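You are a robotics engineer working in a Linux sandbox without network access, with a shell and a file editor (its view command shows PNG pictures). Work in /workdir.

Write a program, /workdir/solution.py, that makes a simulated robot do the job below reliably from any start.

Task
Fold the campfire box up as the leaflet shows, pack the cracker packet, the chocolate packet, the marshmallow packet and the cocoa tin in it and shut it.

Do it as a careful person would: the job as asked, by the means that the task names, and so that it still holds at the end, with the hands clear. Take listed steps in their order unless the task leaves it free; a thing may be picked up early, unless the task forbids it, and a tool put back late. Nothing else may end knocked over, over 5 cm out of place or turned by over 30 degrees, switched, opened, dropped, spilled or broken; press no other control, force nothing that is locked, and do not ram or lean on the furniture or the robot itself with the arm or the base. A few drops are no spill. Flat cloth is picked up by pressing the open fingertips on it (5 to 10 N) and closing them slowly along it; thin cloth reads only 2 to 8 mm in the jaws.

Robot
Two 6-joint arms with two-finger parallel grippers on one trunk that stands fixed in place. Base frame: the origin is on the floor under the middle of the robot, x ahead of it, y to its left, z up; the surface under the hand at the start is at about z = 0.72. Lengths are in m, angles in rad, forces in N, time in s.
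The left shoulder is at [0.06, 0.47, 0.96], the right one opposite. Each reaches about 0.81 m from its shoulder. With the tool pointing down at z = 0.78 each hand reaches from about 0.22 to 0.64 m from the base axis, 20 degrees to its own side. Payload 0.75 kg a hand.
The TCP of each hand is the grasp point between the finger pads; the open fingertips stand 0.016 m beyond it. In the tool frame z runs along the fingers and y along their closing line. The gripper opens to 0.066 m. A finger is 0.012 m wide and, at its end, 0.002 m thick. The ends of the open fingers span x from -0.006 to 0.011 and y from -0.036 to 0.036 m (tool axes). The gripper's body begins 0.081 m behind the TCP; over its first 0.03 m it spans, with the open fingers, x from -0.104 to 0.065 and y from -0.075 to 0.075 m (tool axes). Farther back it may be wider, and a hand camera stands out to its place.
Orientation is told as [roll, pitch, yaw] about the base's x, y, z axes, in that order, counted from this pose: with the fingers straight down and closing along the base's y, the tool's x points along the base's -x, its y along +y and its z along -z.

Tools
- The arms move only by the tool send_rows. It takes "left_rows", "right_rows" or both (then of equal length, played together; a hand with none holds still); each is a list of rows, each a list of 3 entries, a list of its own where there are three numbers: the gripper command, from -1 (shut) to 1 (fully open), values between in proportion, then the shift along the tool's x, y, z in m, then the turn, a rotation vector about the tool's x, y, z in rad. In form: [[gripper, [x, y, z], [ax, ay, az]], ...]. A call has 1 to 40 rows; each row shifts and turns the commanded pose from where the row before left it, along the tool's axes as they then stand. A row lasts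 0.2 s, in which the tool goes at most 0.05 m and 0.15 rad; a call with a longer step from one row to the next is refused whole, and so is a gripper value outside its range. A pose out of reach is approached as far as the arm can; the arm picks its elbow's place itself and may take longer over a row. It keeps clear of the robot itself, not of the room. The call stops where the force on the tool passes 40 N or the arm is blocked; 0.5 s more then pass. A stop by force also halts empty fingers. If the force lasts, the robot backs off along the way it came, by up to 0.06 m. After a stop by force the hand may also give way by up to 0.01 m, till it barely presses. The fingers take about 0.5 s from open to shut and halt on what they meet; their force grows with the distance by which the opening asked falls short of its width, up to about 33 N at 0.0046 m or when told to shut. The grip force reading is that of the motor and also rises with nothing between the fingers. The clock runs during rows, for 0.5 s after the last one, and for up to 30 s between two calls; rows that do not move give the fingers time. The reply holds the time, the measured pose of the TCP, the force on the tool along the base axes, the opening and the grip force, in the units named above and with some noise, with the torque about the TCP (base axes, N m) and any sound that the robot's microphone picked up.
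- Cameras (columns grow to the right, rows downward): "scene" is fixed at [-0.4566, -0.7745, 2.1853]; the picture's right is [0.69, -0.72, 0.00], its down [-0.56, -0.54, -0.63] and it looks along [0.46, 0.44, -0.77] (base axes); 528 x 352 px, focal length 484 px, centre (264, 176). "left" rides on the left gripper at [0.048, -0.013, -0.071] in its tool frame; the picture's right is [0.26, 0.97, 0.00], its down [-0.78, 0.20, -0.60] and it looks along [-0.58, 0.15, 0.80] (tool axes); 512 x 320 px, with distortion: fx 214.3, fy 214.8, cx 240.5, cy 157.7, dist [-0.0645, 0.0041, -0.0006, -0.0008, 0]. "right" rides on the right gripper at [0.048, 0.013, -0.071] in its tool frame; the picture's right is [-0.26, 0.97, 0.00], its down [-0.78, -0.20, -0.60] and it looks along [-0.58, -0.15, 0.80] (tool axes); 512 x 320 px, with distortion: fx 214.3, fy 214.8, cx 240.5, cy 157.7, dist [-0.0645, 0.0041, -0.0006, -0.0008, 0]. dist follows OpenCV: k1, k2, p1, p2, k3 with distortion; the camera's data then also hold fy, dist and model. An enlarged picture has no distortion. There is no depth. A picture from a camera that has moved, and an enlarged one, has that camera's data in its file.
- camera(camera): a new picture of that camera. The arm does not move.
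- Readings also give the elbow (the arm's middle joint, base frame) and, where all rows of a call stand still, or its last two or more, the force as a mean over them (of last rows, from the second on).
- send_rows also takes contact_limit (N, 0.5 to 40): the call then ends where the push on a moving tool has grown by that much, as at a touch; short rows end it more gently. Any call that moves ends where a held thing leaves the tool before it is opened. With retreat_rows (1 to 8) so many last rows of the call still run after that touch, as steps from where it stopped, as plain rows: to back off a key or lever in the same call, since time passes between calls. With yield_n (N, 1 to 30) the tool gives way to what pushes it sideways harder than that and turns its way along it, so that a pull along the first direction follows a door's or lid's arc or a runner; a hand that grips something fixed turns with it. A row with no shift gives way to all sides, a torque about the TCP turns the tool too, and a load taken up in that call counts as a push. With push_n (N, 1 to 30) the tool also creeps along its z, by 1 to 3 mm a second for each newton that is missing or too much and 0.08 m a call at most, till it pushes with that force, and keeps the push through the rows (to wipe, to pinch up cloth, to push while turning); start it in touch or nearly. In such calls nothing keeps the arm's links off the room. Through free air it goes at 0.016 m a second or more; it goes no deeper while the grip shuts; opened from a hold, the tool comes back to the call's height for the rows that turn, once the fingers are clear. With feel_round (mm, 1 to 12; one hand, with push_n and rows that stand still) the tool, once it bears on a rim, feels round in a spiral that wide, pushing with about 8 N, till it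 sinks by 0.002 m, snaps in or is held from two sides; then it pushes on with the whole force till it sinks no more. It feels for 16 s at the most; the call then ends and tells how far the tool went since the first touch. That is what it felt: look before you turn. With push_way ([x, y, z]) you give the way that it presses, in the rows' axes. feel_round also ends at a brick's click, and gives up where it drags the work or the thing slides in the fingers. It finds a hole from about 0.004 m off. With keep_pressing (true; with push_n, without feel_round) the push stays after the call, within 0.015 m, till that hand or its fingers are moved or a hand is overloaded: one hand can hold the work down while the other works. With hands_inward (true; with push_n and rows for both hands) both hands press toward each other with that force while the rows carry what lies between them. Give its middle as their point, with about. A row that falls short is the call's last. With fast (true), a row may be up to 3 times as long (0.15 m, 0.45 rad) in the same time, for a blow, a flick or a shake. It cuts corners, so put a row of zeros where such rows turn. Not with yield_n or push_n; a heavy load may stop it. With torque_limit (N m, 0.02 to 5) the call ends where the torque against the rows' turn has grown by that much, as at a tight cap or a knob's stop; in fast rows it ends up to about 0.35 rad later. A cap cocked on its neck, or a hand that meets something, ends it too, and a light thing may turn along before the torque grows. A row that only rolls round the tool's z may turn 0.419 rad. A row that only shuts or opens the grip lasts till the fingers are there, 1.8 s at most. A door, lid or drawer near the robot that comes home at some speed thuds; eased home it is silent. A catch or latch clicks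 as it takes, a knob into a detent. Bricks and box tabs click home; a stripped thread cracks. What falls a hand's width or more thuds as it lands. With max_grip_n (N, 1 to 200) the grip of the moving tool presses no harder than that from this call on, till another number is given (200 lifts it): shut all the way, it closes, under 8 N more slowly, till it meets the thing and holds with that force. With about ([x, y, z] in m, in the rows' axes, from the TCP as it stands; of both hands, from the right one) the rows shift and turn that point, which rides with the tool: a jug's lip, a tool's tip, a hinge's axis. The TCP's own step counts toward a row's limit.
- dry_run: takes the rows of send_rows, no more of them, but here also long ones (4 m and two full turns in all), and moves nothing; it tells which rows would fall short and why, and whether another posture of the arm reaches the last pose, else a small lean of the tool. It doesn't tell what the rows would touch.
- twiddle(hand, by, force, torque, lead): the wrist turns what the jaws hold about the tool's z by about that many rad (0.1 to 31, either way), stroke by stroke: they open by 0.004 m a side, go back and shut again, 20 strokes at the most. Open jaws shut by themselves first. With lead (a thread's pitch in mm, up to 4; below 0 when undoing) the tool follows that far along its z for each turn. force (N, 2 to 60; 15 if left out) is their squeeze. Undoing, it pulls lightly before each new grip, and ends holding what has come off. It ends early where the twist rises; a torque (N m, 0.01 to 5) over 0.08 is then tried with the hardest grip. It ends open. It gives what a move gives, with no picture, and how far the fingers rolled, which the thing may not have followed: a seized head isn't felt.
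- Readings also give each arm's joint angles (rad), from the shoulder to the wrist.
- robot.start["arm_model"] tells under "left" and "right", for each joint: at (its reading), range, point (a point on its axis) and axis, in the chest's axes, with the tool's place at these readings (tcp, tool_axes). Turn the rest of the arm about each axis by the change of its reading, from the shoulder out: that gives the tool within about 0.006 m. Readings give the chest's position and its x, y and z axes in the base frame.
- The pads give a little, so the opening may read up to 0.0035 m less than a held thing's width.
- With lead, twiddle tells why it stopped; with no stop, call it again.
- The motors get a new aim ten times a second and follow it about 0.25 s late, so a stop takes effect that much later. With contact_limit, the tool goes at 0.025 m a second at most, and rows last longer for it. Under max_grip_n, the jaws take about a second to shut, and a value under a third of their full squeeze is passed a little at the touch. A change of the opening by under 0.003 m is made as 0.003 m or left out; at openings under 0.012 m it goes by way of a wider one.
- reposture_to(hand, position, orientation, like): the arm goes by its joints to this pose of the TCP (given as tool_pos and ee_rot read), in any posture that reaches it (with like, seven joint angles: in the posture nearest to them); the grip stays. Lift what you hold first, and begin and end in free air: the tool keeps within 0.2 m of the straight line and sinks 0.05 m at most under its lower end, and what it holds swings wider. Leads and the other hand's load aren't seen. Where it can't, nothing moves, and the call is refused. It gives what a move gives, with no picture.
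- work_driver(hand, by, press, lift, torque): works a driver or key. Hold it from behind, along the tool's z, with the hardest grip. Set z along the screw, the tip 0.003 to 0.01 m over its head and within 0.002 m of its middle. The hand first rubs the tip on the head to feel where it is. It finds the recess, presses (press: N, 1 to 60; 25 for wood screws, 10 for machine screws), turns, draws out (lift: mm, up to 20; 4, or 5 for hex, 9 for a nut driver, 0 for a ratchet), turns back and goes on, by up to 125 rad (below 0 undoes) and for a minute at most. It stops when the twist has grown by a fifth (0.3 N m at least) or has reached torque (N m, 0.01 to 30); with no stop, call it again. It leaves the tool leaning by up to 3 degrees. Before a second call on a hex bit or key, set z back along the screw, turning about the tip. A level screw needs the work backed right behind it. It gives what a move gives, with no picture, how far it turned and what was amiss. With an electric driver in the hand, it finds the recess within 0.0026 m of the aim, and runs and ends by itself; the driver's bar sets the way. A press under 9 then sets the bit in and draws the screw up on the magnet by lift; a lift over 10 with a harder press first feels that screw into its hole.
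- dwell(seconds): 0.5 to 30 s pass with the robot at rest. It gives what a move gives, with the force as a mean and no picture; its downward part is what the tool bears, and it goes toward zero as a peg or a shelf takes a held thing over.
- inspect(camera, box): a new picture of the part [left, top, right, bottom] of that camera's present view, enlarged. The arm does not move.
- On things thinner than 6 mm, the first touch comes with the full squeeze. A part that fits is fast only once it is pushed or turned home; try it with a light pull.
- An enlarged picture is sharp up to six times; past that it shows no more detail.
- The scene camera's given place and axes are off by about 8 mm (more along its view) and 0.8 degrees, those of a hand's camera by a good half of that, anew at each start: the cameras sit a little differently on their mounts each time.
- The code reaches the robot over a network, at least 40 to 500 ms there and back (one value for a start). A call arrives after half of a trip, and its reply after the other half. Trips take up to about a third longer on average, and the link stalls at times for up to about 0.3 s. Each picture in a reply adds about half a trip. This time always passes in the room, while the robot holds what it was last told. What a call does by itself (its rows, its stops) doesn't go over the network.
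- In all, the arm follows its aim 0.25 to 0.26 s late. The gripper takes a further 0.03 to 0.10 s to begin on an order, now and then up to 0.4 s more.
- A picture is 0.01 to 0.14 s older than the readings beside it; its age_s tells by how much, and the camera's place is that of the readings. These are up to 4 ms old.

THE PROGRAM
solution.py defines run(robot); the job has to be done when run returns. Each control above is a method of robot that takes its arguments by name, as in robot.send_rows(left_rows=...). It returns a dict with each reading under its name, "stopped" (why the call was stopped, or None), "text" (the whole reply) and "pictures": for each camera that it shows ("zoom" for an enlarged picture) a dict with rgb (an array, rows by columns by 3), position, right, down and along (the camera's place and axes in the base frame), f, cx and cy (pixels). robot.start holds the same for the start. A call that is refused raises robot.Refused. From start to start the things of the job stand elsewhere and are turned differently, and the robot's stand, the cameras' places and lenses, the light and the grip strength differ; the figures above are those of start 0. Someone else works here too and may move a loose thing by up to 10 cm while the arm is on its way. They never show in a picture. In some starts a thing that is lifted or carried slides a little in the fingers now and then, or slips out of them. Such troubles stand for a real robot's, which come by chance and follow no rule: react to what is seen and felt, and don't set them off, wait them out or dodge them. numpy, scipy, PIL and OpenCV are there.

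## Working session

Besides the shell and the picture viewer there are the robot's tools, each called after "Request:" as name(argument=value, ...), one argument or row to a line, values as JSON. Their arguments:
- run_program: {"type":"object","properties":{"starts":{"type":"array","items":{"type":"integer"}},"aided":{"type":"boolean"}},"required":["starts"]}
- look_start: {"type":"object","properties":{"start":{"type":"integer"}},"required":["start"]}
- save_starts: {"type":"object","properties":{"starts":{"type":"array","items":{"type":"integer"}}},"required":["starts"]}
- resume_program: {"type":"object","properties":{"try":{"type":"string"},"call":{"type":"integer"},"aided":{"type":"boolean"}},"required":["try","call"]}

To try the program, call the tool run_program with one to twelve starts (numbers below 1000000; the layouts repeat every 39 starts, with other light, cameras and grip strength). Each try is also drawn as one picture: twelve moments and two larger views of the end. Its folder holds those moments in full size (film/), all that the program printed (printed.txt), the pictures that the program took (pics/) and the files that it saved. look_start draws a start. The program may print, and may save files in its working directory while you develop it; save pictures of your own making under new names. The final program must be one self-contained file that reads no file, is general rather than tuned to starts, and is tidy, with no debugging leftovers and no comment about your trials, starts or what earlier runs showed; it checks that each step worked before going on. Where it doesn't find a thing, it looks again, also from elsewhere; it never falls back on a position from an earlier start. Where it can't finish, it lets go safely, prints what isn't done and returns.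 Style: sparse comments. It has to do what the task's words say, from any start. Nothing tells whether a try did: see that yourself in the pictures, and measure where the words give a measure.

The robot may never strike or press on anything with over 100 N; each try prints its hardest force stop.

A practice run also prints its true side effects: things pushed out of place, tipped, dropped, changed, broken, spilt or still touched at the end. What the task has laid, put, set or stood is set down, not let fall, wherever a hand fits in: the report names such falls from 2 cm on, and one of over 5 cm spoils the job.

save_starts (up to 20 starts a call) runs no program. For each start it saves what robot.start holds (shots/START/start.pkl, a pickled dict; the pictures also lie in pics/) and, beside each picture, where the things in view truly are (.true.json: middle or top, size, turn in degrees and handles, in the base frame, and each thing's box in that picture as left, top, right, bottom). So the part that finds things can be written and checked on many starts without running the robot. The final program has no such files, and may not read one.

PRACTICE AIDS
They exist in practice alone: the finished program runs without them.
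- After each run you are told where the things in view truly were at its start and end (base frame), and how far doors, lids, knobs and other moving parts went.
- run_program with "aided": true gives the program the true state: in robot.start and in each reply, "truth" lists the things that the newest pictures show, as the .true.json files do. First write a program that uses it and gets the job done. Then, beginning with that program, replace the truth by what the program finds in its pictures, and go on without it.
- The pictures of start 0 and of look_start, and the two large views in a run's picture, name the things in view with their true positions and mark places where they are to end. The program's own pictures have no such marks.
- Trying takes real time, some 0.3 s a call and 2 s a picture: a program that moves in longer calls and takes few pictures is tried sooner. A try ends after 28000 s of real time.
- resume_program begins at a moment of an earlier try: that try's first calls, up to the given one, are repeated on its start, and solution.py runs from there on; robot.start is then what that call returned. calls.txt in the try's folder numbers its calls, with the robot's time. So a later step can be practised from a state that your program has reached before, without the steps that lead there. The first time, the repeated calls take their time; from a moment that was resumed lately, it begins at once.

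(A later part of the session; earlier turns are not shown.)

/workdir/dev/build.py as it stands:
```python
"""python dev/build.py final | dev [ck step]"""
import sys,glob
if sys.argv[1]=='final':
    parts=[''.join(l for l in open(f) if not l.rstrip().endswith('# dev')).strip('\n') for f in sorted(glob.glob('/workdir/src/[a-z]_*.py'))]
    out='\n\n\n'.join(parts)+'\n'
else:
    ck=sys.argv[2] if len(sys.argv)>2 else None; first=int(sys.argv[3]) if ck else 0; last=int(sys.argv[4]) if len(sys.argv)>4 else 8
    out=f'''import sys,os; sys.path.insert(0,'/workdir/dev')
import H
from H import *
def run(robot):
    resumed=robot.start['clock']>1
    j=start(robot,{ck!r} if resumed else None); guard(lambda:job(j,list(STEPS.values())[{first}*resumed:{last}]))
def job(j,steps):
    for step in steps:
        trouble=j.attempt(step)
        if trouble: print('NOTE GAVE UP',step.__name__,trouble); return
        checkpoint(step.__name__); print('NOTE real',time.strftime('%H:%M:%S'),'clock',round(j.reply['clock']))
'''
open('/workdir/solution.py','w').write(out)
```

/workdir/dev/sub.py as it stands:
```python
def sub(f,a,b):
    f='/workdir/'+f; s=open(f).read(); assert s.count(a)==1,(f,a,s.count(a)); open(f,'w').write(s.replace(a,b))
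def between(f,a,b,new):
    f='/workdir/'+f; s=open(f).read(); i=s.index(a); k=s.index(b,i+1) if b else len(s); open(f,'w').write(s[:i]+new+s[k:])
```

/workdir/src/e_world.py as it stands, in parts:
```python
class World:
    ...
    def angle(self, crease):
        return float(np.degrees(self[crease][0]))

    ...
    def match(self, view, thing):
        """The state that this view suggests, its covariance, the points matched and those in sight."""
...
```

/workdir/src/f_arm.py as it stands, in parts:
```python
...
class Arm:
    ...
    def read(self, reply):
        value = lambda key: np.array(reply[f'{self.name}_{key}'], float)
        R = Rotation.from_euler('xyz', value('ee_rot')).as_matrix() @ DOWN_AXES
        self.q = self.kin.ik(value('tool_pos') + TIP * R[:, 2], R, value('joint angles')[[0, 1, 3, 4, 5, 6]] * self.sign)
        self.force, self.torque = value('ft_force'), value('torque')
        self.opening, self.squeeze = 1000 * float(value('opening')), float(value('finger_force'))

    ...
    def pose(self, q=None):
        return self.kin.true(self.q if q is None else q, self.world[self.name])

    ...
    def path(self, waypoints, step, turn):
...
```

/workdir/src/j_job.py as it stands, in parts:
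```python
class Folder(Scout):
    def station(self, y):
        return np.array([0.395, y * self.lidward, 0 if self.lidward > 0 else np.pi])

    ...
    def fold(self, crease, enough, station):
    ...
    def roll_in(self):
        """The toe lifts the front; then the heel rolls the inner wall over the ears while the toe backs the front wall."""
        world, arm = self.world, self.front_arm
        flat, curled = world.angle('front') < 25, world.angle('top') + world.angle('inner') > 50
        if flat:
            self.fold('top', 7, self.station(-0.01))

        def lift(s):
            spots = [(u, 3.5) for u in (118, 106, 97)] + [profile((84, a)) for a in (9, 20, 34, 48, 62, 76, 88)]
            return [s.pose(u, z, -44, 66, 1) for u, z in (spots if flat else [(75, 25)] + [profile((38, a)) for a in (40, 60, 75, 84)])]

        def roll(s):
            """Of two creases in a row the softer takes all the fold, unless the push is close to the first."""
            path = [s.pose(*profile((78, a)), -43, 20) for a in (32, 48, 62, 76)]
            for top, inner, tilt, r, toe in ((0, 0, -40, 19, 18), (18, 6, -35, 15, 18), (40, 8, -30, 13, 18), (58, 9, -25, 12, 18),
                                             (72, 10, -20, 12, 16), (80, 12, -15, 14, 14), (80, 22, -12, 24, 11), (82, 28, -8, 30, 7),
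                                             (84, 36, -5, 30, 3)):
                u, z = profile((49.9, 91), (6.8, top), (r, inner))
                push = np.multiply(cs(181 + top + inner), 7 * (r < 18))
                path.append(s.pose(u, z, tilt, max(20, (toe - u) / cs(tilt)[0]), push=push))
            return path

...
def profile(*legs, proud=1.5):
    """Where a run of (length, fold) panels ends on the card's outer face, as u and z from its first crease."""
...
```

```bash
cd /workdir; dev/fl2 090_start29 600 660 150 | head -70; echo; for s in 10 26 28 30 31 32 33 34 35 36 37; do echo "== $s"; awk '/travel:roll_in/{f=1} f&&/^#[0-9]+ [0-9]+ trace/{print} /seat_tabs/{if(f) exit}' runs/090_start$s/out.txt | grep -oE '\b(fw|iw|wt)=[-0-9]+|^#[0-9]+' | tr '\n' ' ' | sed -E 's/#[0-9]+/|/g' | cut -c1-600; echo; done
```

```text
#600 1271 trace r A[24.2 91.2 -43.6] B[71.9 45.8] o65.9 S0 F[0 1 -8] fw=22 iw=24 wt=6 b[-0 -6 -1]  
#601 1273 trace r A[9.9 108.4 -43.4] B[57.7 63.1] o65.9 S0 F[2 1 -7] fw=37 iw=26 wt=7 b[1 -6 -1]  
#602 1274 trace r A[-6.6 120.4 -43.8] B[41.0 74.9] o65.9 S0 F[1 0 -6] fw=51 iw=26 wt=7 b[1 -6 -1]  
#603 1276 trace r A[-26.0 129.6 -43.7] B[21.7 84.1] o65.9 S0 F[5 4 3] fw=65 iw=26 wt=7 b[1 -6 -1]  
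#604 1277 trace r A[-43.1 132.3 -43.8] B[4.5 86.7] o65.9 S0 F[6 4 2] fw=77 iw=26 wt=7 b[1 -6 -1]  
#605 1281 roll_in r A[109.1 48.7 -42.9] B[128.1 31.1] o25.9 S0 F[2 5 3] fw=36 iw=18 wt=1 b[1 -7 -1]  
#606 1282 trace r A[67.7 40.0 -42.8] B[82.2 26.6] o19.8 S0 F[3 4 4] fw=36 iw=18 wt=1 b[1 -7 -1]  
#607 1284 trace r A[53.1 58.1 -42.6] B[67.7 44.7] o19.8 S0 F[1 1 -5] fw=47 iw=18 wt=1 b[1 -7 -1]  
#608 1285 trace r A[39.3 67.8 -42.5] B[53.9 54.4] o19.8 S0 F[2 1 -5] fw=58 iw=18 wt=2 b[1 -7 -1]  
#609 1286 trace r A[21.6 76.4 -42.5] B[36.2 63.0] o19.8 S0 F[3 -0 -6] fw=72 iw=19 wt=2 b[1 -7 -1]  
#610 1288 trace r A[0.8 80.7 -40.1] B[18.1 66.1] o22.7 S0 F[5 5 4] fw=86 iw=21 wt=4 b[1 -7 -1]  
#611 1289 trace r A[-14.7 75.8 -35.6] B[11.1 57.4] o31.7 S0 F[7 2 5] fw=91 iw=32 wt=12 b[1 -7 -1]  
#612 1290 trace r A[-20.8 70.1 -31.2] B[11.8 50.2] o38.2 S2 F[2 1 9] fw=90 iw=49 wt=15 b[1 -7 -1]  
#613 1291 trace r A[-14.8 57.6 -25.7] B[19.6 41.0] o38.2 S2 F[3 2 6] fw=83 iw=88 wt=14 b[1 -7 -1]  
#614 1292 trace r A[-14.3 51.8 -20.2] B[21.1 38.7] o37.8 S1 F[4 5 8] fw=83 iw=103 wt=13 b[1 -7 -1]  
#615 1292 trace r A[-17.7 49.4 -14.8] B[18.8 39.8] o37.8 S1 F[5 5 7] fw=88 iw=106 wt=12 b[1 -7 -1]  
#616 1294 trace r A[-32.0 52.1 -12.3] B[9.9 43.0] o42.8 S0 F[7 7 4] fw=90 iw=95 wt=8 b[1 -7 -1]  
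#617 1295 trace r A[-36.2 45.6 -8.5] B[6.1 39.3] o42.8 S0 F[8 7 4] fw=90 iw=101 wt=9 b[1 -7 -1]  
#618 1296 trace r A[-32.8 40.1 -5.4] B[4.1 36.6] o37.1 S0 F[8 6 6] fw=90 iw=110 wt=10 b[1 -7 -1]  
#619 1297 seat_tabs r A[-32.9 33.9 -0.2] B[4.2 33.8] o37.1 S1 F[8 6 5] fw=90 iw=118 wt=10 b[1 -7 -1]  
#620 grip A[-28.3 33.4] B[3.7 33.6] o32.0 S3 Fz6 fw=90 iw=122 wt=10 b[1 -7 -1]  
#621 1299 seat_tabs r A[-28.2 29.5 -0.1] B[3.8 29.5] o32.0 S4 F[1 -1 12] fw=90 iw=123 wt=13 b[1 -7 -1]  
#623 1302 bear_down l[0 28 8] F[-4 4 6] o0 fw=90 iw=128 wt=18 b[2 -7 -1]  
#624 1303 bear_down l[1 26 8] F[-4 5 7] o0 fw=90 iw=128 wt=18 b[2 -8 -1]  
#625 1304 bear_down l[1 26 8] F[-5 6 10] o0 fw=90 iw=128 wt=18 b[3 -9 -1]  
#626 1305 bear_down l[2 25 8] F[-7 10 15] o0 fw=90 iw=128 wt=18 b[3 -9 -1]  
#626 grip A[-21.0 25.4] B[6.4 25.5] o27.4 S4 Fz-0 fw=90 iw=128 wt=18 b[3 -9 -1] ERR stopped in row 1 (right hand): the held thing left the tool; the c
#627 1306 seat_tabs r A[-21.4 24.7 -0.1] B[6.3 24.7] o27.7 S6 F[7 3 10] fw=90 iw=128 wt=18 b[4 -10 -1]  
#628 grip A[-19.0 23.4] B[6.2 23.2] o25.2 S8 Fz7 fw=90 iw=128 wt=22 b[4 -9 -1]  
#629 1309 seat_tabs r A[-18.7 20.2 -0.7] B[6.1 19.9] o24.8 S7 F[7 5 15] fw=90 iw=128 wt=24 b[4 -9 -1]  
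#630 grip A[-18.4 17.9] B[6.1 17.5] o24.5 S5 Fz10 fw=90 iw=126 wt=28 b[4 -9 -1]  
#631 1312 seat_tabs r A[-18.8 15.8 -1.0] B[6.0 15.4] o24.8 S6 F[6 3 13] fw=90 iw=127 wt=29 b[4 -9 -1]  
#632 grip A[-6.3 13.2] B[4.9 13.2] o11.2 S30 Fz17 fw=91 iw=126 wt=48 b[5 -8 -1]  
#633 1314 draw r A[0.0 14.9 -0.2] B[7.9 14.9] o7.9 S32 F[-11 -11 -12] bw=1 fw=91 iw=122 wt=58 b[3 -12 -2 t1]  
#634 grip A[0.2 15.1] B[8.1 15.0] o7.9 S32 Fz-12 bw=1 fw=91 iw=122 wt=58 b[3 -12 -2 t1]  
#635 1316 draw r A[1.3 16.9 -0.2] B[9.6 16.8] o8.3 S32 F[-11 -11 -12] bw=2 fw=90 iw=121 wt=58 b[1 -13 -3 t1]  
#636 1317 draw r A[2.3 15.1 -0.3] B[10.6 15.0] o8.3 S32 F[-0 1 -4] bw=1 fw=90 iw=121 wt=59 b[-0 -14 -3 t1]  
#637 1318 draw r A[2.8 12.4 -0.4] B[10.7 12.3] o7.9 S32 F[1 3 5] fw=90 iw=120 wt=59 b[-0 -14 -3]  
#638 1319 draw r A[2.8 12.3 -0.3] B[10.7 12.2] o7.9 S32 F[-4 -4 13] fw=90 iw=120 wt=59 b[-0 -14 -3]  
#639 1320 draw r A[2.6 12.2 -0.5] B[10.8 12.1] o8.3 S31 F[2 3 18] fw=90 iw=120 wt=59 b[-0 -14 -3]  
#640 1322 draw r A[2.9 15.4 -0.2] B[11.2 15.4] o8.3 S32 F[-3 -4 -10] bw=1 fw=90 iw=120 wt=59 b[-0 -15 -3 t1]  
#641 1326 seat_tabs r A[-11.5 94.3 -1.2] B[23.1 93.6] o34.6 S0 F[-0 -0 -5] fw=52 iw=76 wt=33 b[1 -14 -3]  
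#642 1328 lift_off l[11 10 59] F[6 -6 -5] o0 fw=52 iw=76 wt=33 b[1 -14 -3]  
#643 1329 travel:park l[8 12 149] F[0 -1 -4] o0 fw=52 iw=76 wt=33 b[1 -14 -3]  
#645 1336 travel:park l[-98 580 214] F[6 2 -1] o0 fw=52 iw=76 wt=33 b[1 -14 -3]  
#646 1337 travel:look_from r[5 -93 130] F[0 0 -5] o35 fw=52 iw=76 wt=33 b[1 -14 -3]  
#648 1344 travel:look_from r[2 -125 169] F[7 9 -2] o0 fw=52 iw=76 wt=33 b[1 -14 -3]  
  VIEW 650 scene ok n295 0.96 front=37 top=4 inner=10 | fw=52 iw=76 wt=33 b[-0 -4 -0]
NOTE vacant front 329 0 299
  VIEW 649 right ok n87 0.97 front=52 top=39 inner=64 | fw=52 iw=76 wt=33 b[0 -3 -0]
#651 1352 travel:park r A[112.0 229.3 16.9] B[112.0 229.3] o0.0 S25 F[-5 -0 1] fw=52 iw=76 wt=33 b[0 -3 -0]  
#652 1358 travel:hold l[-5 31 16] F[-5 5 4] o0 fw=52 iw=76 wt=33 b[0 -3 -0]  
#653 1360 hold l[-2 29 7] F[-11 13 30] o0 fw=52 iw=76 wt=33 b[3 -6 -0]  
#654 1365 travel:roll_in r A[27.0 68.9 -44.1] B[74.3 23.0] o65.9 S0 F[2 5 4] fw=52 iw=76 wt=33 b[3 -7 -0]  
  VIEW 655 right ok n64 0.98 front=52 top=39 inner=64 | fw=52 iw=76 wt=33 b[3 -6 -1]
#656 1367 trace r A[26.1 68.0 -44.0] B[73.6 22.3] o65.9 S0 F[1 4 2] fw=52 iw=76 wt=33 b[3 -6 -1]  
#657 1368 trace r A[-16.4 71.8 -43.9] B[31.1 26.1] o65.9 S0 F[3 5 4] fw=52 iw=76 wt=33 b[3 -6 -1]  
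#658 1370 trace r A[-24.6 77.8 -43.5] B[23.2 32.5] o65.9 S0 F[0 1 -6] fw=57 iw=76 wt=33 b[3 -6 -1]  
#659 1371 trace r A[-33.3 83.0 -43.5] B[14.5 37.6] o65.9 S0 F[1 0 -6] fw=73 iw=76 wt=33 b[3 -6 -1]  
#660 1372 trace r A[-42.2 85.3 -43.5] B[5.6 39.9] o65.9 S1 F[6 7 4] fw=87 iw=76 wt=33 b[4 -6 -1]  

== 10
| iw=6 | iw=6 | fw=1 iw=7 | fw=7 iw=10 wt=4 | fw=13 iw=14 wt=7 | fw=26 iw=14 wt=8 | fw=40 iw=14 wt=8 | fw=54 iw=13 wt=7 | fw=70 iw=13 wt=7 | fw=80 iw=13 wt=7 | fw=39 iw=8 wt=1 | fw=49 iw=8 wt=1 | fw=60 iw=9 wt=2 | fw=74 iw=9 wt=2 | fw=87 iw=9 wt=4 | fw=91 iw=19 wt=16 | fw=90 iw=20 wt=34 | fw=87 iw=19 wt=61 | fw=82 iw=18 wt=86 | fw=84 iw=18 wt=90 | fw=90 iw=13 wt=79 | fw=90 iw=14 wt=88 | fw=89 iw=17 wt=96 

== 26
| iw=11 | iw=11 | iw=11 | fw=5 iw=15 wt=3 | fw=12 iw=18 wt=6 | fw=25 iw=19 wt=7 | fw=39 iw=19 wt=7 | fw=54 iw=19 wt=7 | fw=68 iw=19 wt=7 | fw=79 iw=19 wt=7 | fw=37 iw=13 wt=1 | fw=47 iw=13 wt=1 | fw=58 iw=13 wt=2 | fw=73 iw=13 wt=2 | fw=88 iw=14 wt=3 | fw=90 iw=25 wt=13 | fw=90 iw=31 wt=29 | fw=87 iw=31 wt=54 | fw=83 iw=30 wt=74 | fw=85 iw=29 wt=81 | fw=90 iw=23 wt=75 | fw=90 iw=24 wt=82 | fw=90 iw=25 wt=91 

== 28
| iw=7 wt=4 | iw=7 wt=4 | iw=7 wt=5 | fw=5 iw=10 wt=8 | fw=13 iw=13 wt=11 | fw=22 iw=13 wt=12 | fw=39 iw=14 wt=13 | fw=52 iw=14 wt=13 | fw=68 iw=14 wt=12 | fw=79 iw=14 wt=12 | fw=37 iw=9 wt=7 | fw=46 iw=9 wt=7 | fw=59 iw=9 wt=7 | fw=72 iw=9 wt=8 | fw=87 iw=10 wt=9 | fw=90 iw=19 wt=19 | fw=90 iw=21 wt=37 | fw=89 iw=21 wt=62 | fw=83 iw=20 wt=83 | fw=86 iw=19 wt=91 | fw=90 iw=15 wt=80 | fw=90 iw=16 wt=88 | fw=90 iw=17 wt=96 

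== 30
| iw=8 wt=4 | iw=8 wt=4 | iw=8 wt=4 | fw=4 iw=11 wt=7 | fw=10 iw=15 wt=10 | fw=23 iw=16 wt=12 | fw=38 iw=16 wt=12 | fw=52 iw=16 wt=12 | fw=67 iw=16 wt=12 | fw=79 iw=16 wt=11 | fw=37 iw=10 wt=6 | fw=47 iw=10 wt=6 | fw=58 iw=10 wt=6 | fw=73 iw=10 wt=7 | fw=87 iw=11 wt=8 | fw=91 iw=20 wt=17 | fw=92 iw=23 wt=32 | fw=87 iw=23 wt=60 | fw=85 iw=23 wt=75 | fw=86 iw=23 wt=82 | fw=90 iw=18 wt=81 | fw=90 iw=19 wt=87 | fw=90 iw=21 wt=94 

== 31
| iw=6 wt=2 | iw=6 wt=2 | iw=6 wt=3 | fw=6 iw=10 wt=7 | fw=13 iw=13 wt=10 | fw=24 iw=13 wt=10 | fw=40 iw=13 wt=10 | fw=55 iw=13 wt=10 | fw=68 iw=13 wt=10 | fw=81 iw=13 wt=10 | fw=39 iw=8 wt=5 | fw=49 iw=8 wt=5 | fw=60 iw=8 wt=5 | fw=73 iw=8 wt=5 | fw=87 iw=9 wt=6 | fw=91 iw=19 wt=19 | fw=91 iw=19 wt=37 | fw=85 iw=19 wt=63 | fw=79 iw=18 wt=86 | fw=82 iw=18 wt=90 | fw=90 iw=13 wt=82 | fw=90 iw=14 wt=90 | fw=90 iw=16 wt=97 

== 32
| iw=12 | iw=12 | iw=12 | fw=5 iw=16 wt=3 | fw=12 iw=19 wt=6 | fw=24 iw=19 wt=6 | fw=39 iw=19 wt=7 | fw=54 iw=20 wt=7 | fw=68 iw=20 wt=7 | fw=81 iw=20 wt=7 | fw=38 iw=14 wt=1 | fw=48 iw=14 wt=1 | fw=59 iw=14 wt=2 | fw=73 iw=14 wt=2 | fw=89 iw=15 wt=3 | fw=91 iw=27 wt=14 | fw=90 iw=32 wt=27 | fw=85 iw=34 wt=52 | fw=78 iw=32 wt=80 | fw=82 iw=30 wt=84 | fw=90 iw=24 wt=73 | fw=90 iw=25 wt=81 | fw=90 iw=27 wt=89 

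== 33
| iw=4 wt=4 | iw=4 wt=4 | iw=4 wt=4 | fw=6 iw=8 wt=8 | fw=13 iw=11 wt=12 | fw=25 iw=11 wt=12 | fw=39 iw=11 wt=12 | fw=53 iw=11 wt=12 | fw=69 iw=11 wt=12 | fw=81 iw=11 wt=12 | fw=39 iw=6 wt=6 | fw=48 iw=6 wt=6 | fw=58 iw=7 wt=7 | fw=73 iw=7 wt=7 | fw=87 iw=7 wt=8 | fw=91 iw=16 wt=21 | fw=90 iw=17 wt=38 | fw=85 iw=17 wt=68 | fw=81 iw=15 wt=89 | fw=84 iw=15 wt=91 | fw=90 iw=11 wt=83 | fw=90 iw=12 wt=93 | fw=90 iw=16 wt=97 

== 34
| iw=11 | iw=11 | iw=11 | fw=5 iw=15 wt=3 | fw=13 iw=18 wt=6 | fw=25 iw=19 wt=7 | fw=38 iw=19 wt=7 | fw=54 iw=19 wt=7 | fw=69 iw=19 wt=7 | fw=81 iw=19 wt=7 | fw=38 iw=13 wt=1 | fw=48 iw=13 wt=1 | fw=60 iw=13 wt=2 | fw=74 iw=13 wt=2 | fw=88 iw=14 wt=3 | fw=91 iw=27 wt=15 | fw=90 iw=30 wt=28 | fw=87 iw=30 wt=54 | fw=81 iw=29 wt=78 | fw=83 iw=28 wt=85 | fw=90 iw=21 wt=76 | fw=90 iw=23 wt=84 | fw=90 iw=24 wt=92 

== 35
| iw=9 | iw=9 | iw=9 | fw=6 iw=14 wt=4 | fw=13 iw=17 wt=6 | fw=26 iw=17 wt=7 | fw=41 iw=17 wt=7 | fw=55 iw=17 wt=7 | fw=69 iw=17 wt=7 | fw=81 iw=17 wt=7 | fw=38 iw=12 wt=1 | fw=49 iw=12 wt=1 | fw=60 iw=12 wt=2 | fw=74 iw=12 wt=2 | fw=90 iw=12 wt=3 | fw=91 iw=24 wt=18 | fw=91 iw=25 wt=33 | fw=88 iw=25 wt=57 | fw=84 iw=25 wt=76 | fw=86 iw=25 wt=86 | fw=90 iw=19 wt=82 | fw=90 iw=20 wt=87 | fw=90 iw=23 wt=92 

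== 36
| iw=9 | iw=9 | iw=9 | fw=7 iw=14 wt=4 | fw=14 iw=16 wt=6 | fw=26 iw=16 wt=6 | fw=40 iw=16 wt=6 | fw=55 iw=16 wt=6 | fw=70 iw=16 wt=6 | fw=82 iw=16 wt=6 | fw=39 iw=11 wt=1 | fw=49 iw=11 wt=1 | fw=60 iw=11 wt=2 | fw=74 iw=11 wt=2 | fw=89 iw=12 wt=3 | fw=92 iw=24 wt=16 | fw=91 iw=26 wt=32 | fw=86 iw=25 wt=64 | fw=84 iw=25 wt=73 | fw=86 iw=25 wt=82 | fw=91 iw=20 wt=80 | fw=91 iw=22 wt=85 | fw=90 iw=23 wt=91 

== 37
| iw=9 | iw=9 | iw=9 | fw=6 iw=13 wt=3 | fw=13 iw=16 wt=6 | fw=25 iw=16 wt=7 | fw=40 iw=16 wt=7 | fw=54 iw=16 wt=7 | fw=68 iw=16 wt=7 | fw=81 iw=16 wt=7 | fw=39 iw=11 wt=1 | fw=49 iw=11 wt=1 | fw=60 iw=11 wt=2 | fw=74 iw=11 wt=2 | fw=88 iw=12 wt=3 | fw=91 iw=23 wt=15 | fw=90 iw=25 wt=33 | fw=84 iw=24 wt=66 | fw=80 iw=22 wt=85 | fw=84 iw=22 wt=89 | fw=90 iw=17 wt=79 | fw=90 iw=18 wt=86 | fw=90 iw=19 wt=96 
```

```bash
cd /workdir; cat > dev/roll.py <<'E'
"""actual push radius in roll_in.roll"""
import re,glob,sys,numpy as np
cs=lambda a:np.array([np.cos(np.radians(a)),np.sin(np.radians(a))])
for d in sorted(sum([glob.glob(f'runs/{n}_start*') for n in sys.argv[1:]],[])):
    L=open(d+'/out.txt').read().split('\n'); out=[]
    k=next((i for i,l in enumerate(L) if re.match(r'#\d+ \d+ roll_in . A',l)),None)
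    if k is None: continue
    for l in L[k+5:k+11]:
        m=re.search(r'A\[(\S+) (\S+) (\S+)\].*F\[(\S+) (\S+) (\S+)\]',l)
        if not m: continue
        g=lambda n:float((re.search(rf'\b{n}=(-?\d+)',l) or [0,0])[1])
        f,t,i=g('fw'),g('wt'),g('iw'); c=np.array([0,1.5])+49.9*cs(f)+6.8*cs(f+t)
        p=np.array([float(m[1]),float(m[2])]); F=np.array([float(m[j]) for j in (4,5,6)])
        out.append(f'{f:.0f}/{t:2.0f}/{i:2.0f} r{(p-c)@cs(f+t+i):2.0f} n{(p-c)@cs(f+t+i-90):2.0f} F{np.linalg.norm(F):2.0f}')
    print(d[5:].replace('_start','.'),' | '.join(out))
E
python dev/roll.py 083 090
```

```text
083.0 88/ 3/13 r20 n 4 F 8 | 91/15/25 r20 n 4 F10 | 91/29/27 r21 n 3 F10 | 85/62/28 r17 n 2 F 8 | 84/75/28 r16 n 2 F10 | 86/84/27 r16 n 2 F10
083.10 89/ 3/13 r20 n 4 F 8 | 91/14/23 r20 n 4 F11 | 91/28/27 r20 n 3 F 8 | 90/48/28 r15 n 2 F 9 | 85/72/28 r15 n 1 F 9 | 86/85/26 r14 n 0 F 9
083.11 89/ 4/12 r20 n 5 F 8 | 91/17/23 r20 n 5 F12 | 90/36/24 r20 n 3 F 9 | 89/57/24 r15 n 3 F 8 | 84/83/22 r14 n 2 F 8 | 86/89/21 r15 n 1 F10
083.17 88/ 4/12 r19 n 5 F 8 | 91/15/22 r20 n 3 F12 | 91/31/24 r21 n 3 F10 | 89/55/24 r16 n 2 F 8 | 84/78/23 r16 n 1 F10 | 85/88/22 r16 n 1 F11
083.2 88/ 4/12 r21 n 5 F 9 | 91/14/21 r20 n 3 F11 | 90/33/23 r21 n 1 F10 | 89/55/23 r15 n 2 F11 | 84/80/23 r15 n 1 F11 | 85/89/21 r15 n 1 F10
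083.21 87/ 3/12 r21 n 5 F 8 | 91/15/23 r21 n 4 F10 | 91/36/25 r21 n 3 F10 | 85/60/25 r18 n 2 F 8 | 81/79/25 r18 n 2 F 7 | 83/83/25 r18 n 1 F10
083.22 89/ 3/12 r19 n 4 F 9 | 90/16/22 r19 n 3 F11 | 90/35/24 r19 n 3 F 9 | 90/49/24 r16 n 2 F 9 | 82/79/23 r16 n 2 F 8 | 84/90/22 r16 n 2 F 8
083.23 88/ 3/12 r21 n 4 F 8 | 91/15/24 r21 n 4 F10 | 90/31/26 r21 n 2 F 9 | 89/53/26 r15 n 2 F 9 | 84/78/25 r15 n 1 F 9 | 86/88/24 r15 n 1 F 9
083.24 88/ 3/14 r21 n 4 F 8 | 91/13/25 r21 n 4 F10 | 90/30/30 r21 n 2 F10 | 86/54/31 r18 n 2 F 8 | 80/80/30 r18 n 1 F10 | 81/84/28 r18 n 1 F12
083.25 88/ 4/13 r20 n 5 F 8 | 91/15/25 r20 n 4 F11 | 91/31/28 r19 n 3 F10 | 88/53/28 r16 n 2 F 9 | 84/75/28 r16 n 1 F10 | 85/85/27 r16 n 1 F10
083.4 87/ 3/15 r19 n 4 F 9 | 91/16/27 r19 n 4 F11 | 91/28/29 r20 n 4 F 9 | 90/46/31 r15 n 2 F10 | 85/73/30 r15 n 2 F10 | 86/84/29 r15 n 2 F10
083.8 88/ 4/16 r21 n 5 F 8 | 91/13/26 r21 n 4 F 9 | 91/25/32 r21 n 3 F 9 | 85/54/35 r17 n 2 F 9 | 82/70/35 r17 n 1 F10 | 84/79/34 r17 n 1 F 8
090.10 87/ 4/ 9 r22 n 3 F 8 | 91/16/19 r20 n 2 F10 | 90/34/20 r21 n 1 F 9 | 87/61/19 r17 n 1 F 9 | 82/86/18 r17 n 1 F11 | 84/90/18 r17 n 1 F10
090.26 88/ 3/14 r20 n 4 F 8 | 90/13/25 r21 n 3 F10 | 90/29/31 r20 n 2 F 9 | 87/54/31 r16 n 2 F 8 | 83/74/30 r16 n 1 F 9 | 85/81/29 r16 n 1 F10
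090.28 87/ 9/10 r21 n 4 F 8 | 90/19/19 r21 n 3 F12 | 90/37/21 r21 n 3 F 8 | 89/62/21 r15 n 3 F 7 | 83/83/20 r15 n 2 F 8 | 86/91/19 r15 n 1 F 9
090.29 86/ 4/21 r22 n 6 F 8 | 91/12/32 r21 n 4 F 9 | 90/15/49 r22 n 3 F 9 | 83/14/88 r20 n 2 F 7 | 83/13/103 r21 n 1 F10 | 88/12/106 r20 n 0 F10
090.30 87/ 8/11 r20 n 4 F 6 | 91/17/20 r21 n 2 F 9 | 92/32/23 r19 n 3 F10 | 87/60/23 r16 n 2 F 9 | 85/75/23 r15 n 1 F 9 | 86/82/23 r16 n 1 F11
090.31 87/ 6/ 9 r21 n 4 F 8 | 91/19/19 r20 n 4 F12 | 91/37/19 r20 n 3 F 8 | 85/63/19 r18 n 2 F 8 | 79/86/18 r18 n 1 F 8 | 82/90/18 r18 n 1 F10
090.32 89/ 3/15 r20 n 5 F 8 | 91/14/27 r20 n 5 F10 | 90/27/32 r21 n 3 F 9 | 85/52/34 r18 n 2 F 9 | 78/80/32 r17 n 2 F 7 | 82/84/30 r18 n 1 F 7
090.33 87/ 8/ 7 r21 n 4 F 9 | 91/21/16 r20 n 4 F12 | 90/38/17 r22 n 2 F10 | 85/68/17 r16 n 2 F 9 | 81/89/15 r16 n 2 F 9 | 84/91/15 r16 n 1 F10
090.34 88/ 3/14 r20 n 5 F 8 | 91/15/27 r20 n 5 F11 | 90/28/30 r21 n 3 F 9 | 87/54/30 r16 n 3 F 7 | 81/78/29 r17 n 1 F 9 | 83/85/28 r17 n 1 F10
090.35 90/ 3/12 r20 n 6 F 9 | 91/18/24 r18 n 5 F10 | 91/33/25 r19 n 4 F 9 | 88/57/25 r16 n 3 F 9 | 84/76/25 r15 n 2 F11 | 86/86/25 r15 n 2 F 9
090.36 89/ 3/12 r21 n 6 F 8 | 92/16/24 r20 n 5 F10 | 91/32/26 r21 n 4 F 8 | 86/64/25 r15 n 3 F 8 | 84/73/25 r15 n 2 F 9 | 86/82/25 r15 n 1 F 9
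090.37 88/ 3/12 r21 n 4 F 7 | 91/15/23 r21 n 4 F11 | 90/33/25 r22 n 3 F10 | 84/66/24 r17 n 2 F 8 | 80/85/22 r17 n 2 F 9 | 84/89/22 r16 n 2 F10
```

```bash
cd /workdir; cat > /tmp/e.py <<'E'
import sys; sys.path.insert(0,'dev')
from sub import *
sub('src/j_job.py',"""            path = [s.pose(*profile((78, a)), -43, 20) for a in (32, 48, 62, 76)]
            for top, inner, tilt, r, toe in ((0, 0, -40, 19, 18), (18, 6, -35, 15, 18), (40, 8, -30, 13, 18), (58, 9, -25, 12, 18),
                                             (72, 10, -20, 12, 16),""","""            path = [s.pose(*profile(leg), -43, 20) for leg in ((78, 32), (76, 48), (73, 62), (70, 76))]
            for top, inner, tilt, r, toe in ((0, 0, -40, 12, 18), (18, 6, -35, 9, 18), (40, 8, -30, 8, 18), (58, 9, -25, 10, 18),
                                             (72, 10, -20, 12, 16),""")
sub('src/j_job.py',"7 * (r < 18))","8 * (top > 0 and r < 18))")
E
python /tmp/e.py; python dev/build.py dev 090_start29/ck_tuck_ears.pkl 4 5
```

```text
(no output)
```

Request:
resume_program(
  try="090_start29",
  call=478,
  aided=true,
)

```text
start 29: the program ran to its end; ended at 1220 s after 122 calls; force stops 1, the hardest at 40 N; side effects: none; picture: runs/091_start29/film.png
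truly, at the start (base frame, m): campfire box middle [0.349, -0.07, 0.721], turned 4.0 degrees; cracker packet middle [0.568, -0.438, 0.734], turned 55.0 degrees; campfire box inside top [0.349, -0.069, 0.723], turned 4.0 degrees; chocolate packet middle [0.428, -0.421, 0.729], turned -138.0 degrees; marshmallow packet middle [0.535, 0.354, 0.734], turned -93.0 degrees; cocoa tin middle [0.452, 0.369, 0.734], turned 167.0 degrees; campfire box inner wall middle [0.361, -0.238, 0.721], turned to -0.0 degrees (shut 90.0, open 0.0); campfire box right front ear middle [0.473, -0.175, 0.721], turned to -0.0 degrees (shut 90.0, open 0.0); campfire box wall top middle [0.359, -0.21, 0.721], turned to -0.0 degrees (shut 90.0, open 0.0); campfire box front wall middle [0.357, -0.182, 0.721], turned to -0.0 degrees (shut 90.0, open 0.0); campfire box back wall middle [0.341, 0.041, 0.721], turned to -0.0 degrees (shut 90.0, open 0.0); campfire box lid middle [0.334, 0.147, 0.721], turned to 0.0 degrees (shut 90.0, open 0.0); campfire box right back ear middle [0.458, 0.048, 0.721], turned to 0.0 degrees (shut 90.0, open 0.0); campfire box right lid wing middle [0.44, 0.158, 0.721], turned to 0.0 degrees (shut 90.0, open 0.0); campfire box left back ear middle [0.225, 0.033, 0.721], turned to 0.0 degrees (shut 90.0, open 0.0); campfire box left lid wing middle [0.228, 0.143, 0.721], turned to 0.0 degrees (shut 90.0, open 0.0)
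truly, at the end (base frame, m): campfire box middle [0.404, -0.007, 0.722], turned 0.0 degrees; cracker packet middle [0.568, -0.438, 0.734], turned 55.0 degrees; campfire box inside top [0.404, -0.005, 0.723], turned 0.0 degrees; chocolate packet middle [0.428, -0.421, 0.729], turned -138.0 degrees; marshmallow packet middle [0.403, 0.441, 0.734], turned -140.0 degrees; cocoa tin middle [0.465, 0.515, 0.734], turned 168.0 degrees; campfire box wall top middle [0.404, -0.091, 0.771], turned to 90.6 degrees (shut 90.0, open 0.0); campfire box inner wall middle [0.404, -0.087, 0.747], turned to 88.6 degrees (shut 90.0, open 0.0); campfire box front wall middle [0.404, -0.094, 0.747], turned to 89.4 degrees (shut 90.0, open 0.0); campfire box right side middle [0.495, -0.007, 0.747], turned to 90.0 degrees (shut 90.0, open 0.0); campfire box left side middle [0.312, -0.007, 0.747], turned to 89.8 degrees (shut 90.0, open 0.0); campfire box right back ear middle [0.467, 0.077, 0.747], turned to 88.9 degrees (shut 90.0, open 0.0); campfire box left back ear middle [0.34, 0.079, 0.747], turned to 83.3 degrees (shut 90.0, open 0.0); campfire box back wall middle [0.404, 0.105, 0.722], turned to -0.0 degrees (shut 90.0, open 0.0); campfire box lid middle [0.403, 0.211, 0.721], turned to 0.0 degrees (shut 90.0, open 0.0); campfire box right lid wing middle [0.51, 0.215, 0.722], turned to 0.1 degrees (shut 90.0, open 0.0)
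truly, parts that move: campfire box inner wall turns from 90 (shut) to 0 (open) degrees: -0 at the start, -0 to 109.5 on the way, 88.6 at the end; campfire box right front ear turns from 90 (shut) to 0 (open) degrees: -0 at the start, -39.6 to 172 on the way, 89.6 at the end; campfire box wall top turns from 90 (shut) to 0 (open) degrees: -0 at the start, -0 to 97.6 on the way, 90.6 at the end; campfire box front wall turns from 90 (shut) to 0 (open) degrees: -0 at the start, -0 to 91.4 on the way, 89.4 at the end; campfire box back wall turns from 90 (shut) to 0 (open) degrees: -0 at the start, -0.5 to 5.6 on the way, -0 at the end; campfire box lid turns from 90 (shut) to 0 (open) degrees: 0 at the start, -0.1 to 0.2 on the way, 0 at the end; campfire box right back ear turns from 90 (shut) to 0 (open) degrees: 0 at the start, -40.1 to 172 on the way, 88.9 at the end; campfire box right lid wing turns from 90 (shut) to 0 (open) degrees: 0 at the start, 0 to 0.1 on the way, 0.1 at the end
```

```bash
cd /workdir; dev/st 091; python dev/roll.py 091; dev/fl2 091_start29 590 680 150 | grep -v VIEW | head -70
```

```text
091_start29: lock_front 600;
091.29 90/ 2/13 r11 n 4 F 9 | 91/15/24 r11 n 3 F15 | 91/36/25 r11 n 2 F11 | 91/50/25 r10 n 1 F10 | 91/62/25 r10 n 1 F12 | 91/63/28 r10 n 1 F19
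#592 1211 travel:latch r[0 -82 66] F[-6 -8 1] o0 fw=90 iw=102 wt=77 b[-0 -4 0]  
#594 1212 trace r[1 -80 63] F[-3 -4 2] o0 fw=90 iw=102 wt=77 b[-1 -4 -0]  
#595 1213 trace r[-0 -81 59] F[2 1 4] o0 fw=90 iw=102 wt=77 b[-1 -4 -0]  
#596 1214 latch r[2 -80 56] F[-5 -5 4] o0 fw=90 iw=98 wt=80 b[0 -3 -0]  ['heard: click, click']
#597 1215 latch r[2 -80 56] F[-1 -1 12] o0 fw=90 iw=98 wt=80 b[0 -3 -0]  
#598 1217 latch r[2 -79 54] F[4 5 20] o0 fw=90 iw=89 wt=90 b[0 -3 -0]  
#599 1218 latch r[2 -79 54] F[1 1 28] o0 fw=89 iw=89 wt=91 b[0 -3 -0]  
#600 1220 lift_off r[2 -79 73] F[1 2 -5] o0 fw=89 iw=89 wt=91 b[0 -3 -0]  
CHECKPOINT lock_front 600
NOTE real 23:39:27 clock 1220
```

```bash
cd /workdir; dev/fl2 091_start29 544 592 140 | grep -v VIEW | head -50
```

```text
#544 1141 trace r A[67.0 40.1 -42.9] B[81.8 26.3] o20.2 S0 F[3 5 3] fw=38 iw=13 wt=1 b[2 -7 0]  
#545 1142 trace r A[53.0 55.7 -42.9] B[67.5 42.2] o19.8 S0 F[0 1 -5] fw=49 iw=13 wt=1 b[2 -7 0]  
#546 1144 trace r A[36.3 65.4 -42.7] B[50.8 52.0] o19.8 S0 F[2 2 -5] fw=61 iw=13 wt=2 b[2 -7 0]  
#547 1145 trace r A[20.4 68.8 -42.9] B[34.9 55.3] o19.8 S0 F[5 5 4] fw=74 iw=13 wt=2 b[2 -7 0]  
#548 1146 trace r A[1.2 70.1 -40.0] B[18.6 55.5] o22.7 S0 F[6 5 4] fw=90 iw=13 wt=2 b[2 -7 0]  
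#549 1147 trace r A[-7.2 68.3 -35.3] B[15.7 52.0] o28.1 S0 F[13 4 7] fw=91 iw=24 wt=15 b[2 -7 0]  
#550 1148 trace r A[-13.3 63.6 -30.5] B[15.2 46.8] o33.1 S0 F[8 1 8] fw=91 iw=25 wt=36 b[2 -7 0]  
#551 1150 trace r A[-15.7 59.5 -25.3] B[18.1 43.5] o37.4 S1 F[5 2 8] fw=91 iw=25 wt=50 b[2 -7 0]  
#552 1151 trace r A[-17.0 56.2 -20.3] B[18.0 43.3] o37.4 S1 F[5 3 10] fw=91 iw=25 wt=62 b[2 -7 0]  
#553 1152 trace r A[-17.2 55.2 -15.1] B[18.6 45.5] o37.1 S0 F[8 4 17] fw=91 iw=28 wt=63 b[2 -7 0]  
#554 1153 trace r A[-29.7 52.9 -12.5] B[12.1 43.7] o42.8 S0 F[11 5 10] fw=91 iw=31 wt=64 b[2 -7 0]  
#555 1154 trace r A[-37.1 46.9 -8.9] B[5.2 40.3] o42.8 S0 F[9 3 9] fw=91 iw=44 wt=61 b[2 -7 0]  
#556 1155 trace r A[-33.8 36.0 -5.3] B[3.5 32.6] o37.4 S2 F[9 3 6] fw=91 iw=44 wt=78 b[2 -7 0]  
#557 1156 seat_tabs r A[-34.0 31.8 -0.1] B[3.4 31.7] o37.4 S2 F[10 8 6] fw=91 iw=44 wt=83 b[2 -7 0]  
#558 grip A[-27.9 31.5] B[2.7 31.7] o30.6 S8 Fz8 fw=90 iw=44 wt=90 b[3 -7 0]  
#559 1160 seat_tabs r A[-28.0 25.2 0.0] B[3.3 25.2] o31.3 S3 F[0 0 4] fw=90 iw=43 wt=97 b[3 -7 0]  
#561 1162 bear_down l[-3 30 8] F[-1 2 3] o0 fw=90 iw=51 wt=98 b[3 -7 0]  
#562 1163 bear_down l[-3 29 8] F[-5 7 9] o0 fw=90 iw=51 wt=97 b[3 -7 0]  
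#563 1164 bear_down l[-1 28 8] F[-7 7 13] o0 fw=90 iw=51 wt=97 b[4 -8 0]  
#564 1165 bear_down l[-0 27 8] F[-6 9 15] o0 fw=90 iw=51 wt=97 b[5 -10 0]  
#564 grip A[-20.2 24.2] B[6.4 24.3] o26.6 S5 Fz3 fw=90 iw=51 wt=97 b[5 -10 0] ERR stopped in row 1 (right hand): the held thing left the too
#565 1166 seat_tabs r A[-20.3 23.0 0.2] B[6.3 23.0] o26.6 S4 F[-1 -4 7] fw=90 iw=51 wt=98 b[5 -10 0]  
#567 1170 bear_down l[1 26 8] F[-1 0 2] o0 fw=90 iw=57 wt=97 b[6 -10 0] ERR stopped in row 1 (right hand): the held thing left the tool; the
#567 grip A[-18.1 20.7] B[6.0 20.8] o24.1 S4 Fz-1 fw=90 iw=57 wt=97 b[6 -10 0] ERR stopped in row 1 (right hand): the held thing left the to
#568 1171 seat_tabs r A[-20.0 20.3 -0.2] B[4.5 20.2] o24.5 S5 F[-1 -2 6] fw=90 iw=57 wt=97 b[7 -8 0]  
#569 grip A[-20.0 20.2] B[4.1 20.1] o24.1 S4 Fz7 fw=90 iw=57 wt=97 b[7 -8 0]  
#570 1172 seat_tabs r A[-19.9 17.6 -0.3] B[4.2 17.5] o24.1 S4 F[9 6 9] fw=90 iw=59 wt=98 b[7 -8 0]  
#571 grip A[-20.8 17.3] B[-0.6 17.0] o20.2 S33 Fz10 fw=89 iw=70 wt=92 b[8 -3 0]  
#572 1175 draw r A[-16.8 26.1 -0.7] B[-1.7 25.9] o15.1 S32 F[-0 -3 -7] bw=3 fw=89 iw=92 wt=77 b[9 -3 0 t3]  
#573 grip A[-16.1 26.4] B[-1.7 26.2] o14.4 S33 Fz-8 bw=3 fw=89 iw=94 wt=76 b[9 -3 0 t3]  
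#574 1177 draw r A[-11.4 33.4 -0.7] B[-1.3 33.2] o10.1 S32 F[-9 -11 -11] bw=5 fw=90 iw=108 wt=70 b[8 -4 -1 t5]  
#575 grip A[-10.1 33.9] B[-1.1 33.8] o9.0 S33 Fz-12 bw=5 fw=90 iw=110 wt=71 b[8 -5 -1 t5]  
#576 1179 draw r A[-7.8 34.8 -0.2] B[1.2 34.8] o9.0 S33 F[-8 -8 -11] bw=6 fw=90 iw=109 wt=71 b[5 -7 -2 t6]  
#577 1180 draw r A[-5.5 31.7 0.1] B[3.1 31.7] o8.6 S32 F[-8 -6 -6] bw=4 fw=90 iw=108 wt=73 b[3 -9 -2 t4]  
#578 1181 draw r A[-3.3 26.7 0.2] B[5.0 26.8] o8.3 S33 F[-2 -1 1] bw=1 fw=90 iw=104 wt=76 b[1 -9 -2 t2]  
#579 1182 draw r A[-0.9 17.7 0.4] B[7.4 17.8] o8.3 S33 F[-3 -1 4] fw=90 iw=102 wt=79 b[-3 -11 -1]  
#580 1183 draw r A[-0.9 17.2 0.4] B[7.4 17.3] o8.3 S33 F[7 7 21] fw=90 iw=102 wt=79 b[-3 -11 -1]  
#581 1185 draw r A[-5.3 23.5 -0.6] B[3.0 23.4] o8.3 S33 F[-5 -4 -8] fw=90 iw=103 wt=77 b[2 -7 0 t1]  
#582 1188 seat_tabs r A[-23.5 94.6 -1.4] B[10.7 93.7] o34.2 S0 F[1 0 -4] fw=90 iw=102 wt=77 b[2 -8 0]  
#583 1190 lift_off l[4 22 39] F[5 -5 -6] o0 fw=90 iw=102 wt=77 b[2 -8 0]  
#584 1191 travel:park l[3 23 126] F[-0 -0 -5] o0 fw=90 iw=102 wt=77 b[2 -8 0]  
#586 1198 travel:park l[-103 581 210] F[5 2 -0] o0 fw=90 iw=102 wt=77 b[2 -8 0]  
#587 1199 travel:look_from r[1 -81 131] F[0 0 -4] o34 fw=90 iw=102 wt=77 b[2 -8 0]  
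#589 1206 travel:look_from r[0 -126 171] F[8 8 -1] o0 fw=90 iw=102 wt=77 b[2 -8 0]  
NOTE vacant front 316 316 0
#592 1211 travel:latch r[0 -82 66] F[-6 -8 1] o0 fw=90 iw=102 wt=77 b[-0 -4 0]  
```

```bash
cd /workdir; cat > /tmp/e.py <<'E'
import sys; sys.path.insert(0,'dev')
from sub import *
between('src/j_job.py',"            for top, inner, tilt, r, toe in","                u, z = profile((49.9, 91)","""            for top, inner, tilt, r, toe in ((0, 0, -40, 12, 18), (18, 6, -35, 9, 18), (40, 12, -30, 8, 18), (58, 18, -25, 9, 18),
                                             (74, 20, -20, 11, 16), (85, 20, -15, 13, 14), (84, 24, -12, 24, 11), (84, 28, -8, 30, 7),
                                             (85, 35, -5, 30, 3)):
""")
sub('src/j_job.py',"self.fold('top', 7, self.station(-0.01))","self.fold('top', 7 - world.angle('inner'), self.station(-0.01))")
E
python /tmp/e.py; sed -n '/def roll(s)/,/return path/p' src/j_job.py; dev/st 090; grep -n "NOTE trouble\|CHECKPOINT" runs/090_start10/out.txt runs/090_start37/out.txt runs/090_start28/out.txt | cut -c1-160
```

```text
        def roll(s):
            """Of two creases in a row the softer takes all the fold, unless the push is close to the first."""
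            path = [s.pose(*profile(leg), -43, 20) for leg in ((78, 32), (76, 48), (73, 62), (70, 76))]
            for top, inner, tilt, r, toe in ((0, 0, -40, 12, 18), (18, 6, -35, 9, 18), (40, 12, -30, 8, 18), (58, 18, -25, 9, 18),
                                             (74, 20, -20, 11, 16), (85, 20, -15, 13, 14), (84, 24, -12, 24, 11), (84, 28, -8, 30, 7),
                                             (85, 35, -5, 30, 3)):
                u, z = profile((49.9, 91), (6.8, top), (r, inner))
                push = np.multiply(cs(181 + top + inner), 8 * (top > 0 and r < 18))
                path.append(s.pose(u, z, tilt, max(20, (toe - u) / cs(tilt)[0]), push=push))
            return path
090_start10: survey 37;make_room 94;raise_sides 449;tuck_ears 500;lock_front 587;crease_lid 1000;trouble fill Failed('the things do not lie clear of the lid');fill 1151;shut 1229;
090_start26: survey 37;make_room 55;raise_sides 336;tuck_ears 387;lock_front 500;crease_lid 857;fill 1008;shut 1086;
090_start28: survey 37;make_room 92;raise_sides 478;tuck_ears 529;lock_front 643;crease_lid 1242;fill 1413;shut 1491;
090_start29: survey 37;make_room 74;raise_sides 427;tuck_ears 478;trouble lock_front Failed('the tabs do not click home');trouble lock_front Failed('the tabs do not click home');trouble lock_front Failed('the tabs do not click home');trouble lock_front Failed('the tabs do not click home');GAVE UP lock_front the tabs do not click home;
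090_start30: survey 37;make_room 75;raise_sides 350;tuck_ears 401;lock_front 509;crease_lid 796;fill 965;shut 1043;
090_start31: survey 37;make_room 57;raise_sides 330;tuck_ears 381;lock_front 486;crease_lid 737;fill 885;shut 963;
090_start32: survey 37;make_room 74;raise_sides 381;tuck_ears 447;lock_front 569;crease_lid 923;fill 1065;shut 1143;
090_start33: survey 37;make_room 64;raise_sides 350;tuck_ears 401;lock_front 501;crease_lid 840;fill 1009;shut 1087;
090_start34: survey 37;make_room 73;raise_sides 449;tuck_ears 501;lock_front 621;crease_lid 1013;fill 1134;shut 1212;
090_start35: survey 37;make_room 92;raise_sides 437;tuck_ears 489;lock_front 610;crease_lid 927;fill 1048;shut 1126;
090_start36: survey 37;make_room 73;raise_sides 366;tuck_ears 417;lock_front 523;crease_lid 921;fill 1047;shut 1125;
090_start37: survey 37;make_room 73;raise_sides 315;tuck_ears 366;lock_front 489;crease_lid 787;trouble fill Failed('no pose within reach');fill 936;shut 1014;
runs/090_start10/out.txt:47:CHECKPOINT survey 37
runs/090_start10/out.txt:105:CHECKPOINT make_room 94
runs/090_start10/out.txt:456:CHECKPOINT raise_sides 449
runs/090_start10/out.txt:512:CHECKPOINT tuck_ears 500
runs/090_start10/out.txt:601:CHECKPOINT lock_front 587
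runs/090_start10/out.txt:1011:CHECKPOINT crease_lid 1000
runs/090_start10/out.txt:1146:NOTE trouble fill Failed('the things do not lie clear of the lid')
runs/090_start10/out.txt:1184:CHECKPOINT fill 1151
runs/090_start10/out.txt:1263:CHECKPOINT shut 1229
runs/090_start37/out.txt:47:CHECKPOINT survey 37
runs/090_start37/out.txt:85:CHECKPOINT make_room 73
runs/090_start37/out.txt:324:CHECKPOINT raise_sides 315
runs/090_start37/out.txt:380:CHECKPOINT tuck_ears 366
runs/090_start37/out.txt:503:CHECKPOINT lock_front 489
runs/090_start37/out.txt:801:CHECKPOINT crease_lid 787
runs/090_start37/out.txt:813:NOTE trouble fill Failed('no pose within reach')
runs/090_start37/out.txt:966:CHECKPOINT fill 936
runs/090_start37/out.txt:1045:CHECKPOINT shut 1014
runs/090_start28/out.txt:47:CHECKPOINT survey 37
runs/090_start28/out.txt:104:CHECKPOINT make_room 92
runs/090_start28/out.txt:487:CHECKPOINT raise_sides 478
runs/090_start28/out.txt:543:CHECKPOINT tuck_ears 529
runs/090_start28/out.txt:659:CHECKPOINT lock_front 643
runs/090_start28/out.txt:1256:CHECKPOINT crease_lid 1242
runs/090_start28/out.txt:1441:CHECKPOINT fill 1413
runs/090_start28/out.txt:1520:CHECKPOINT shut 1491
```

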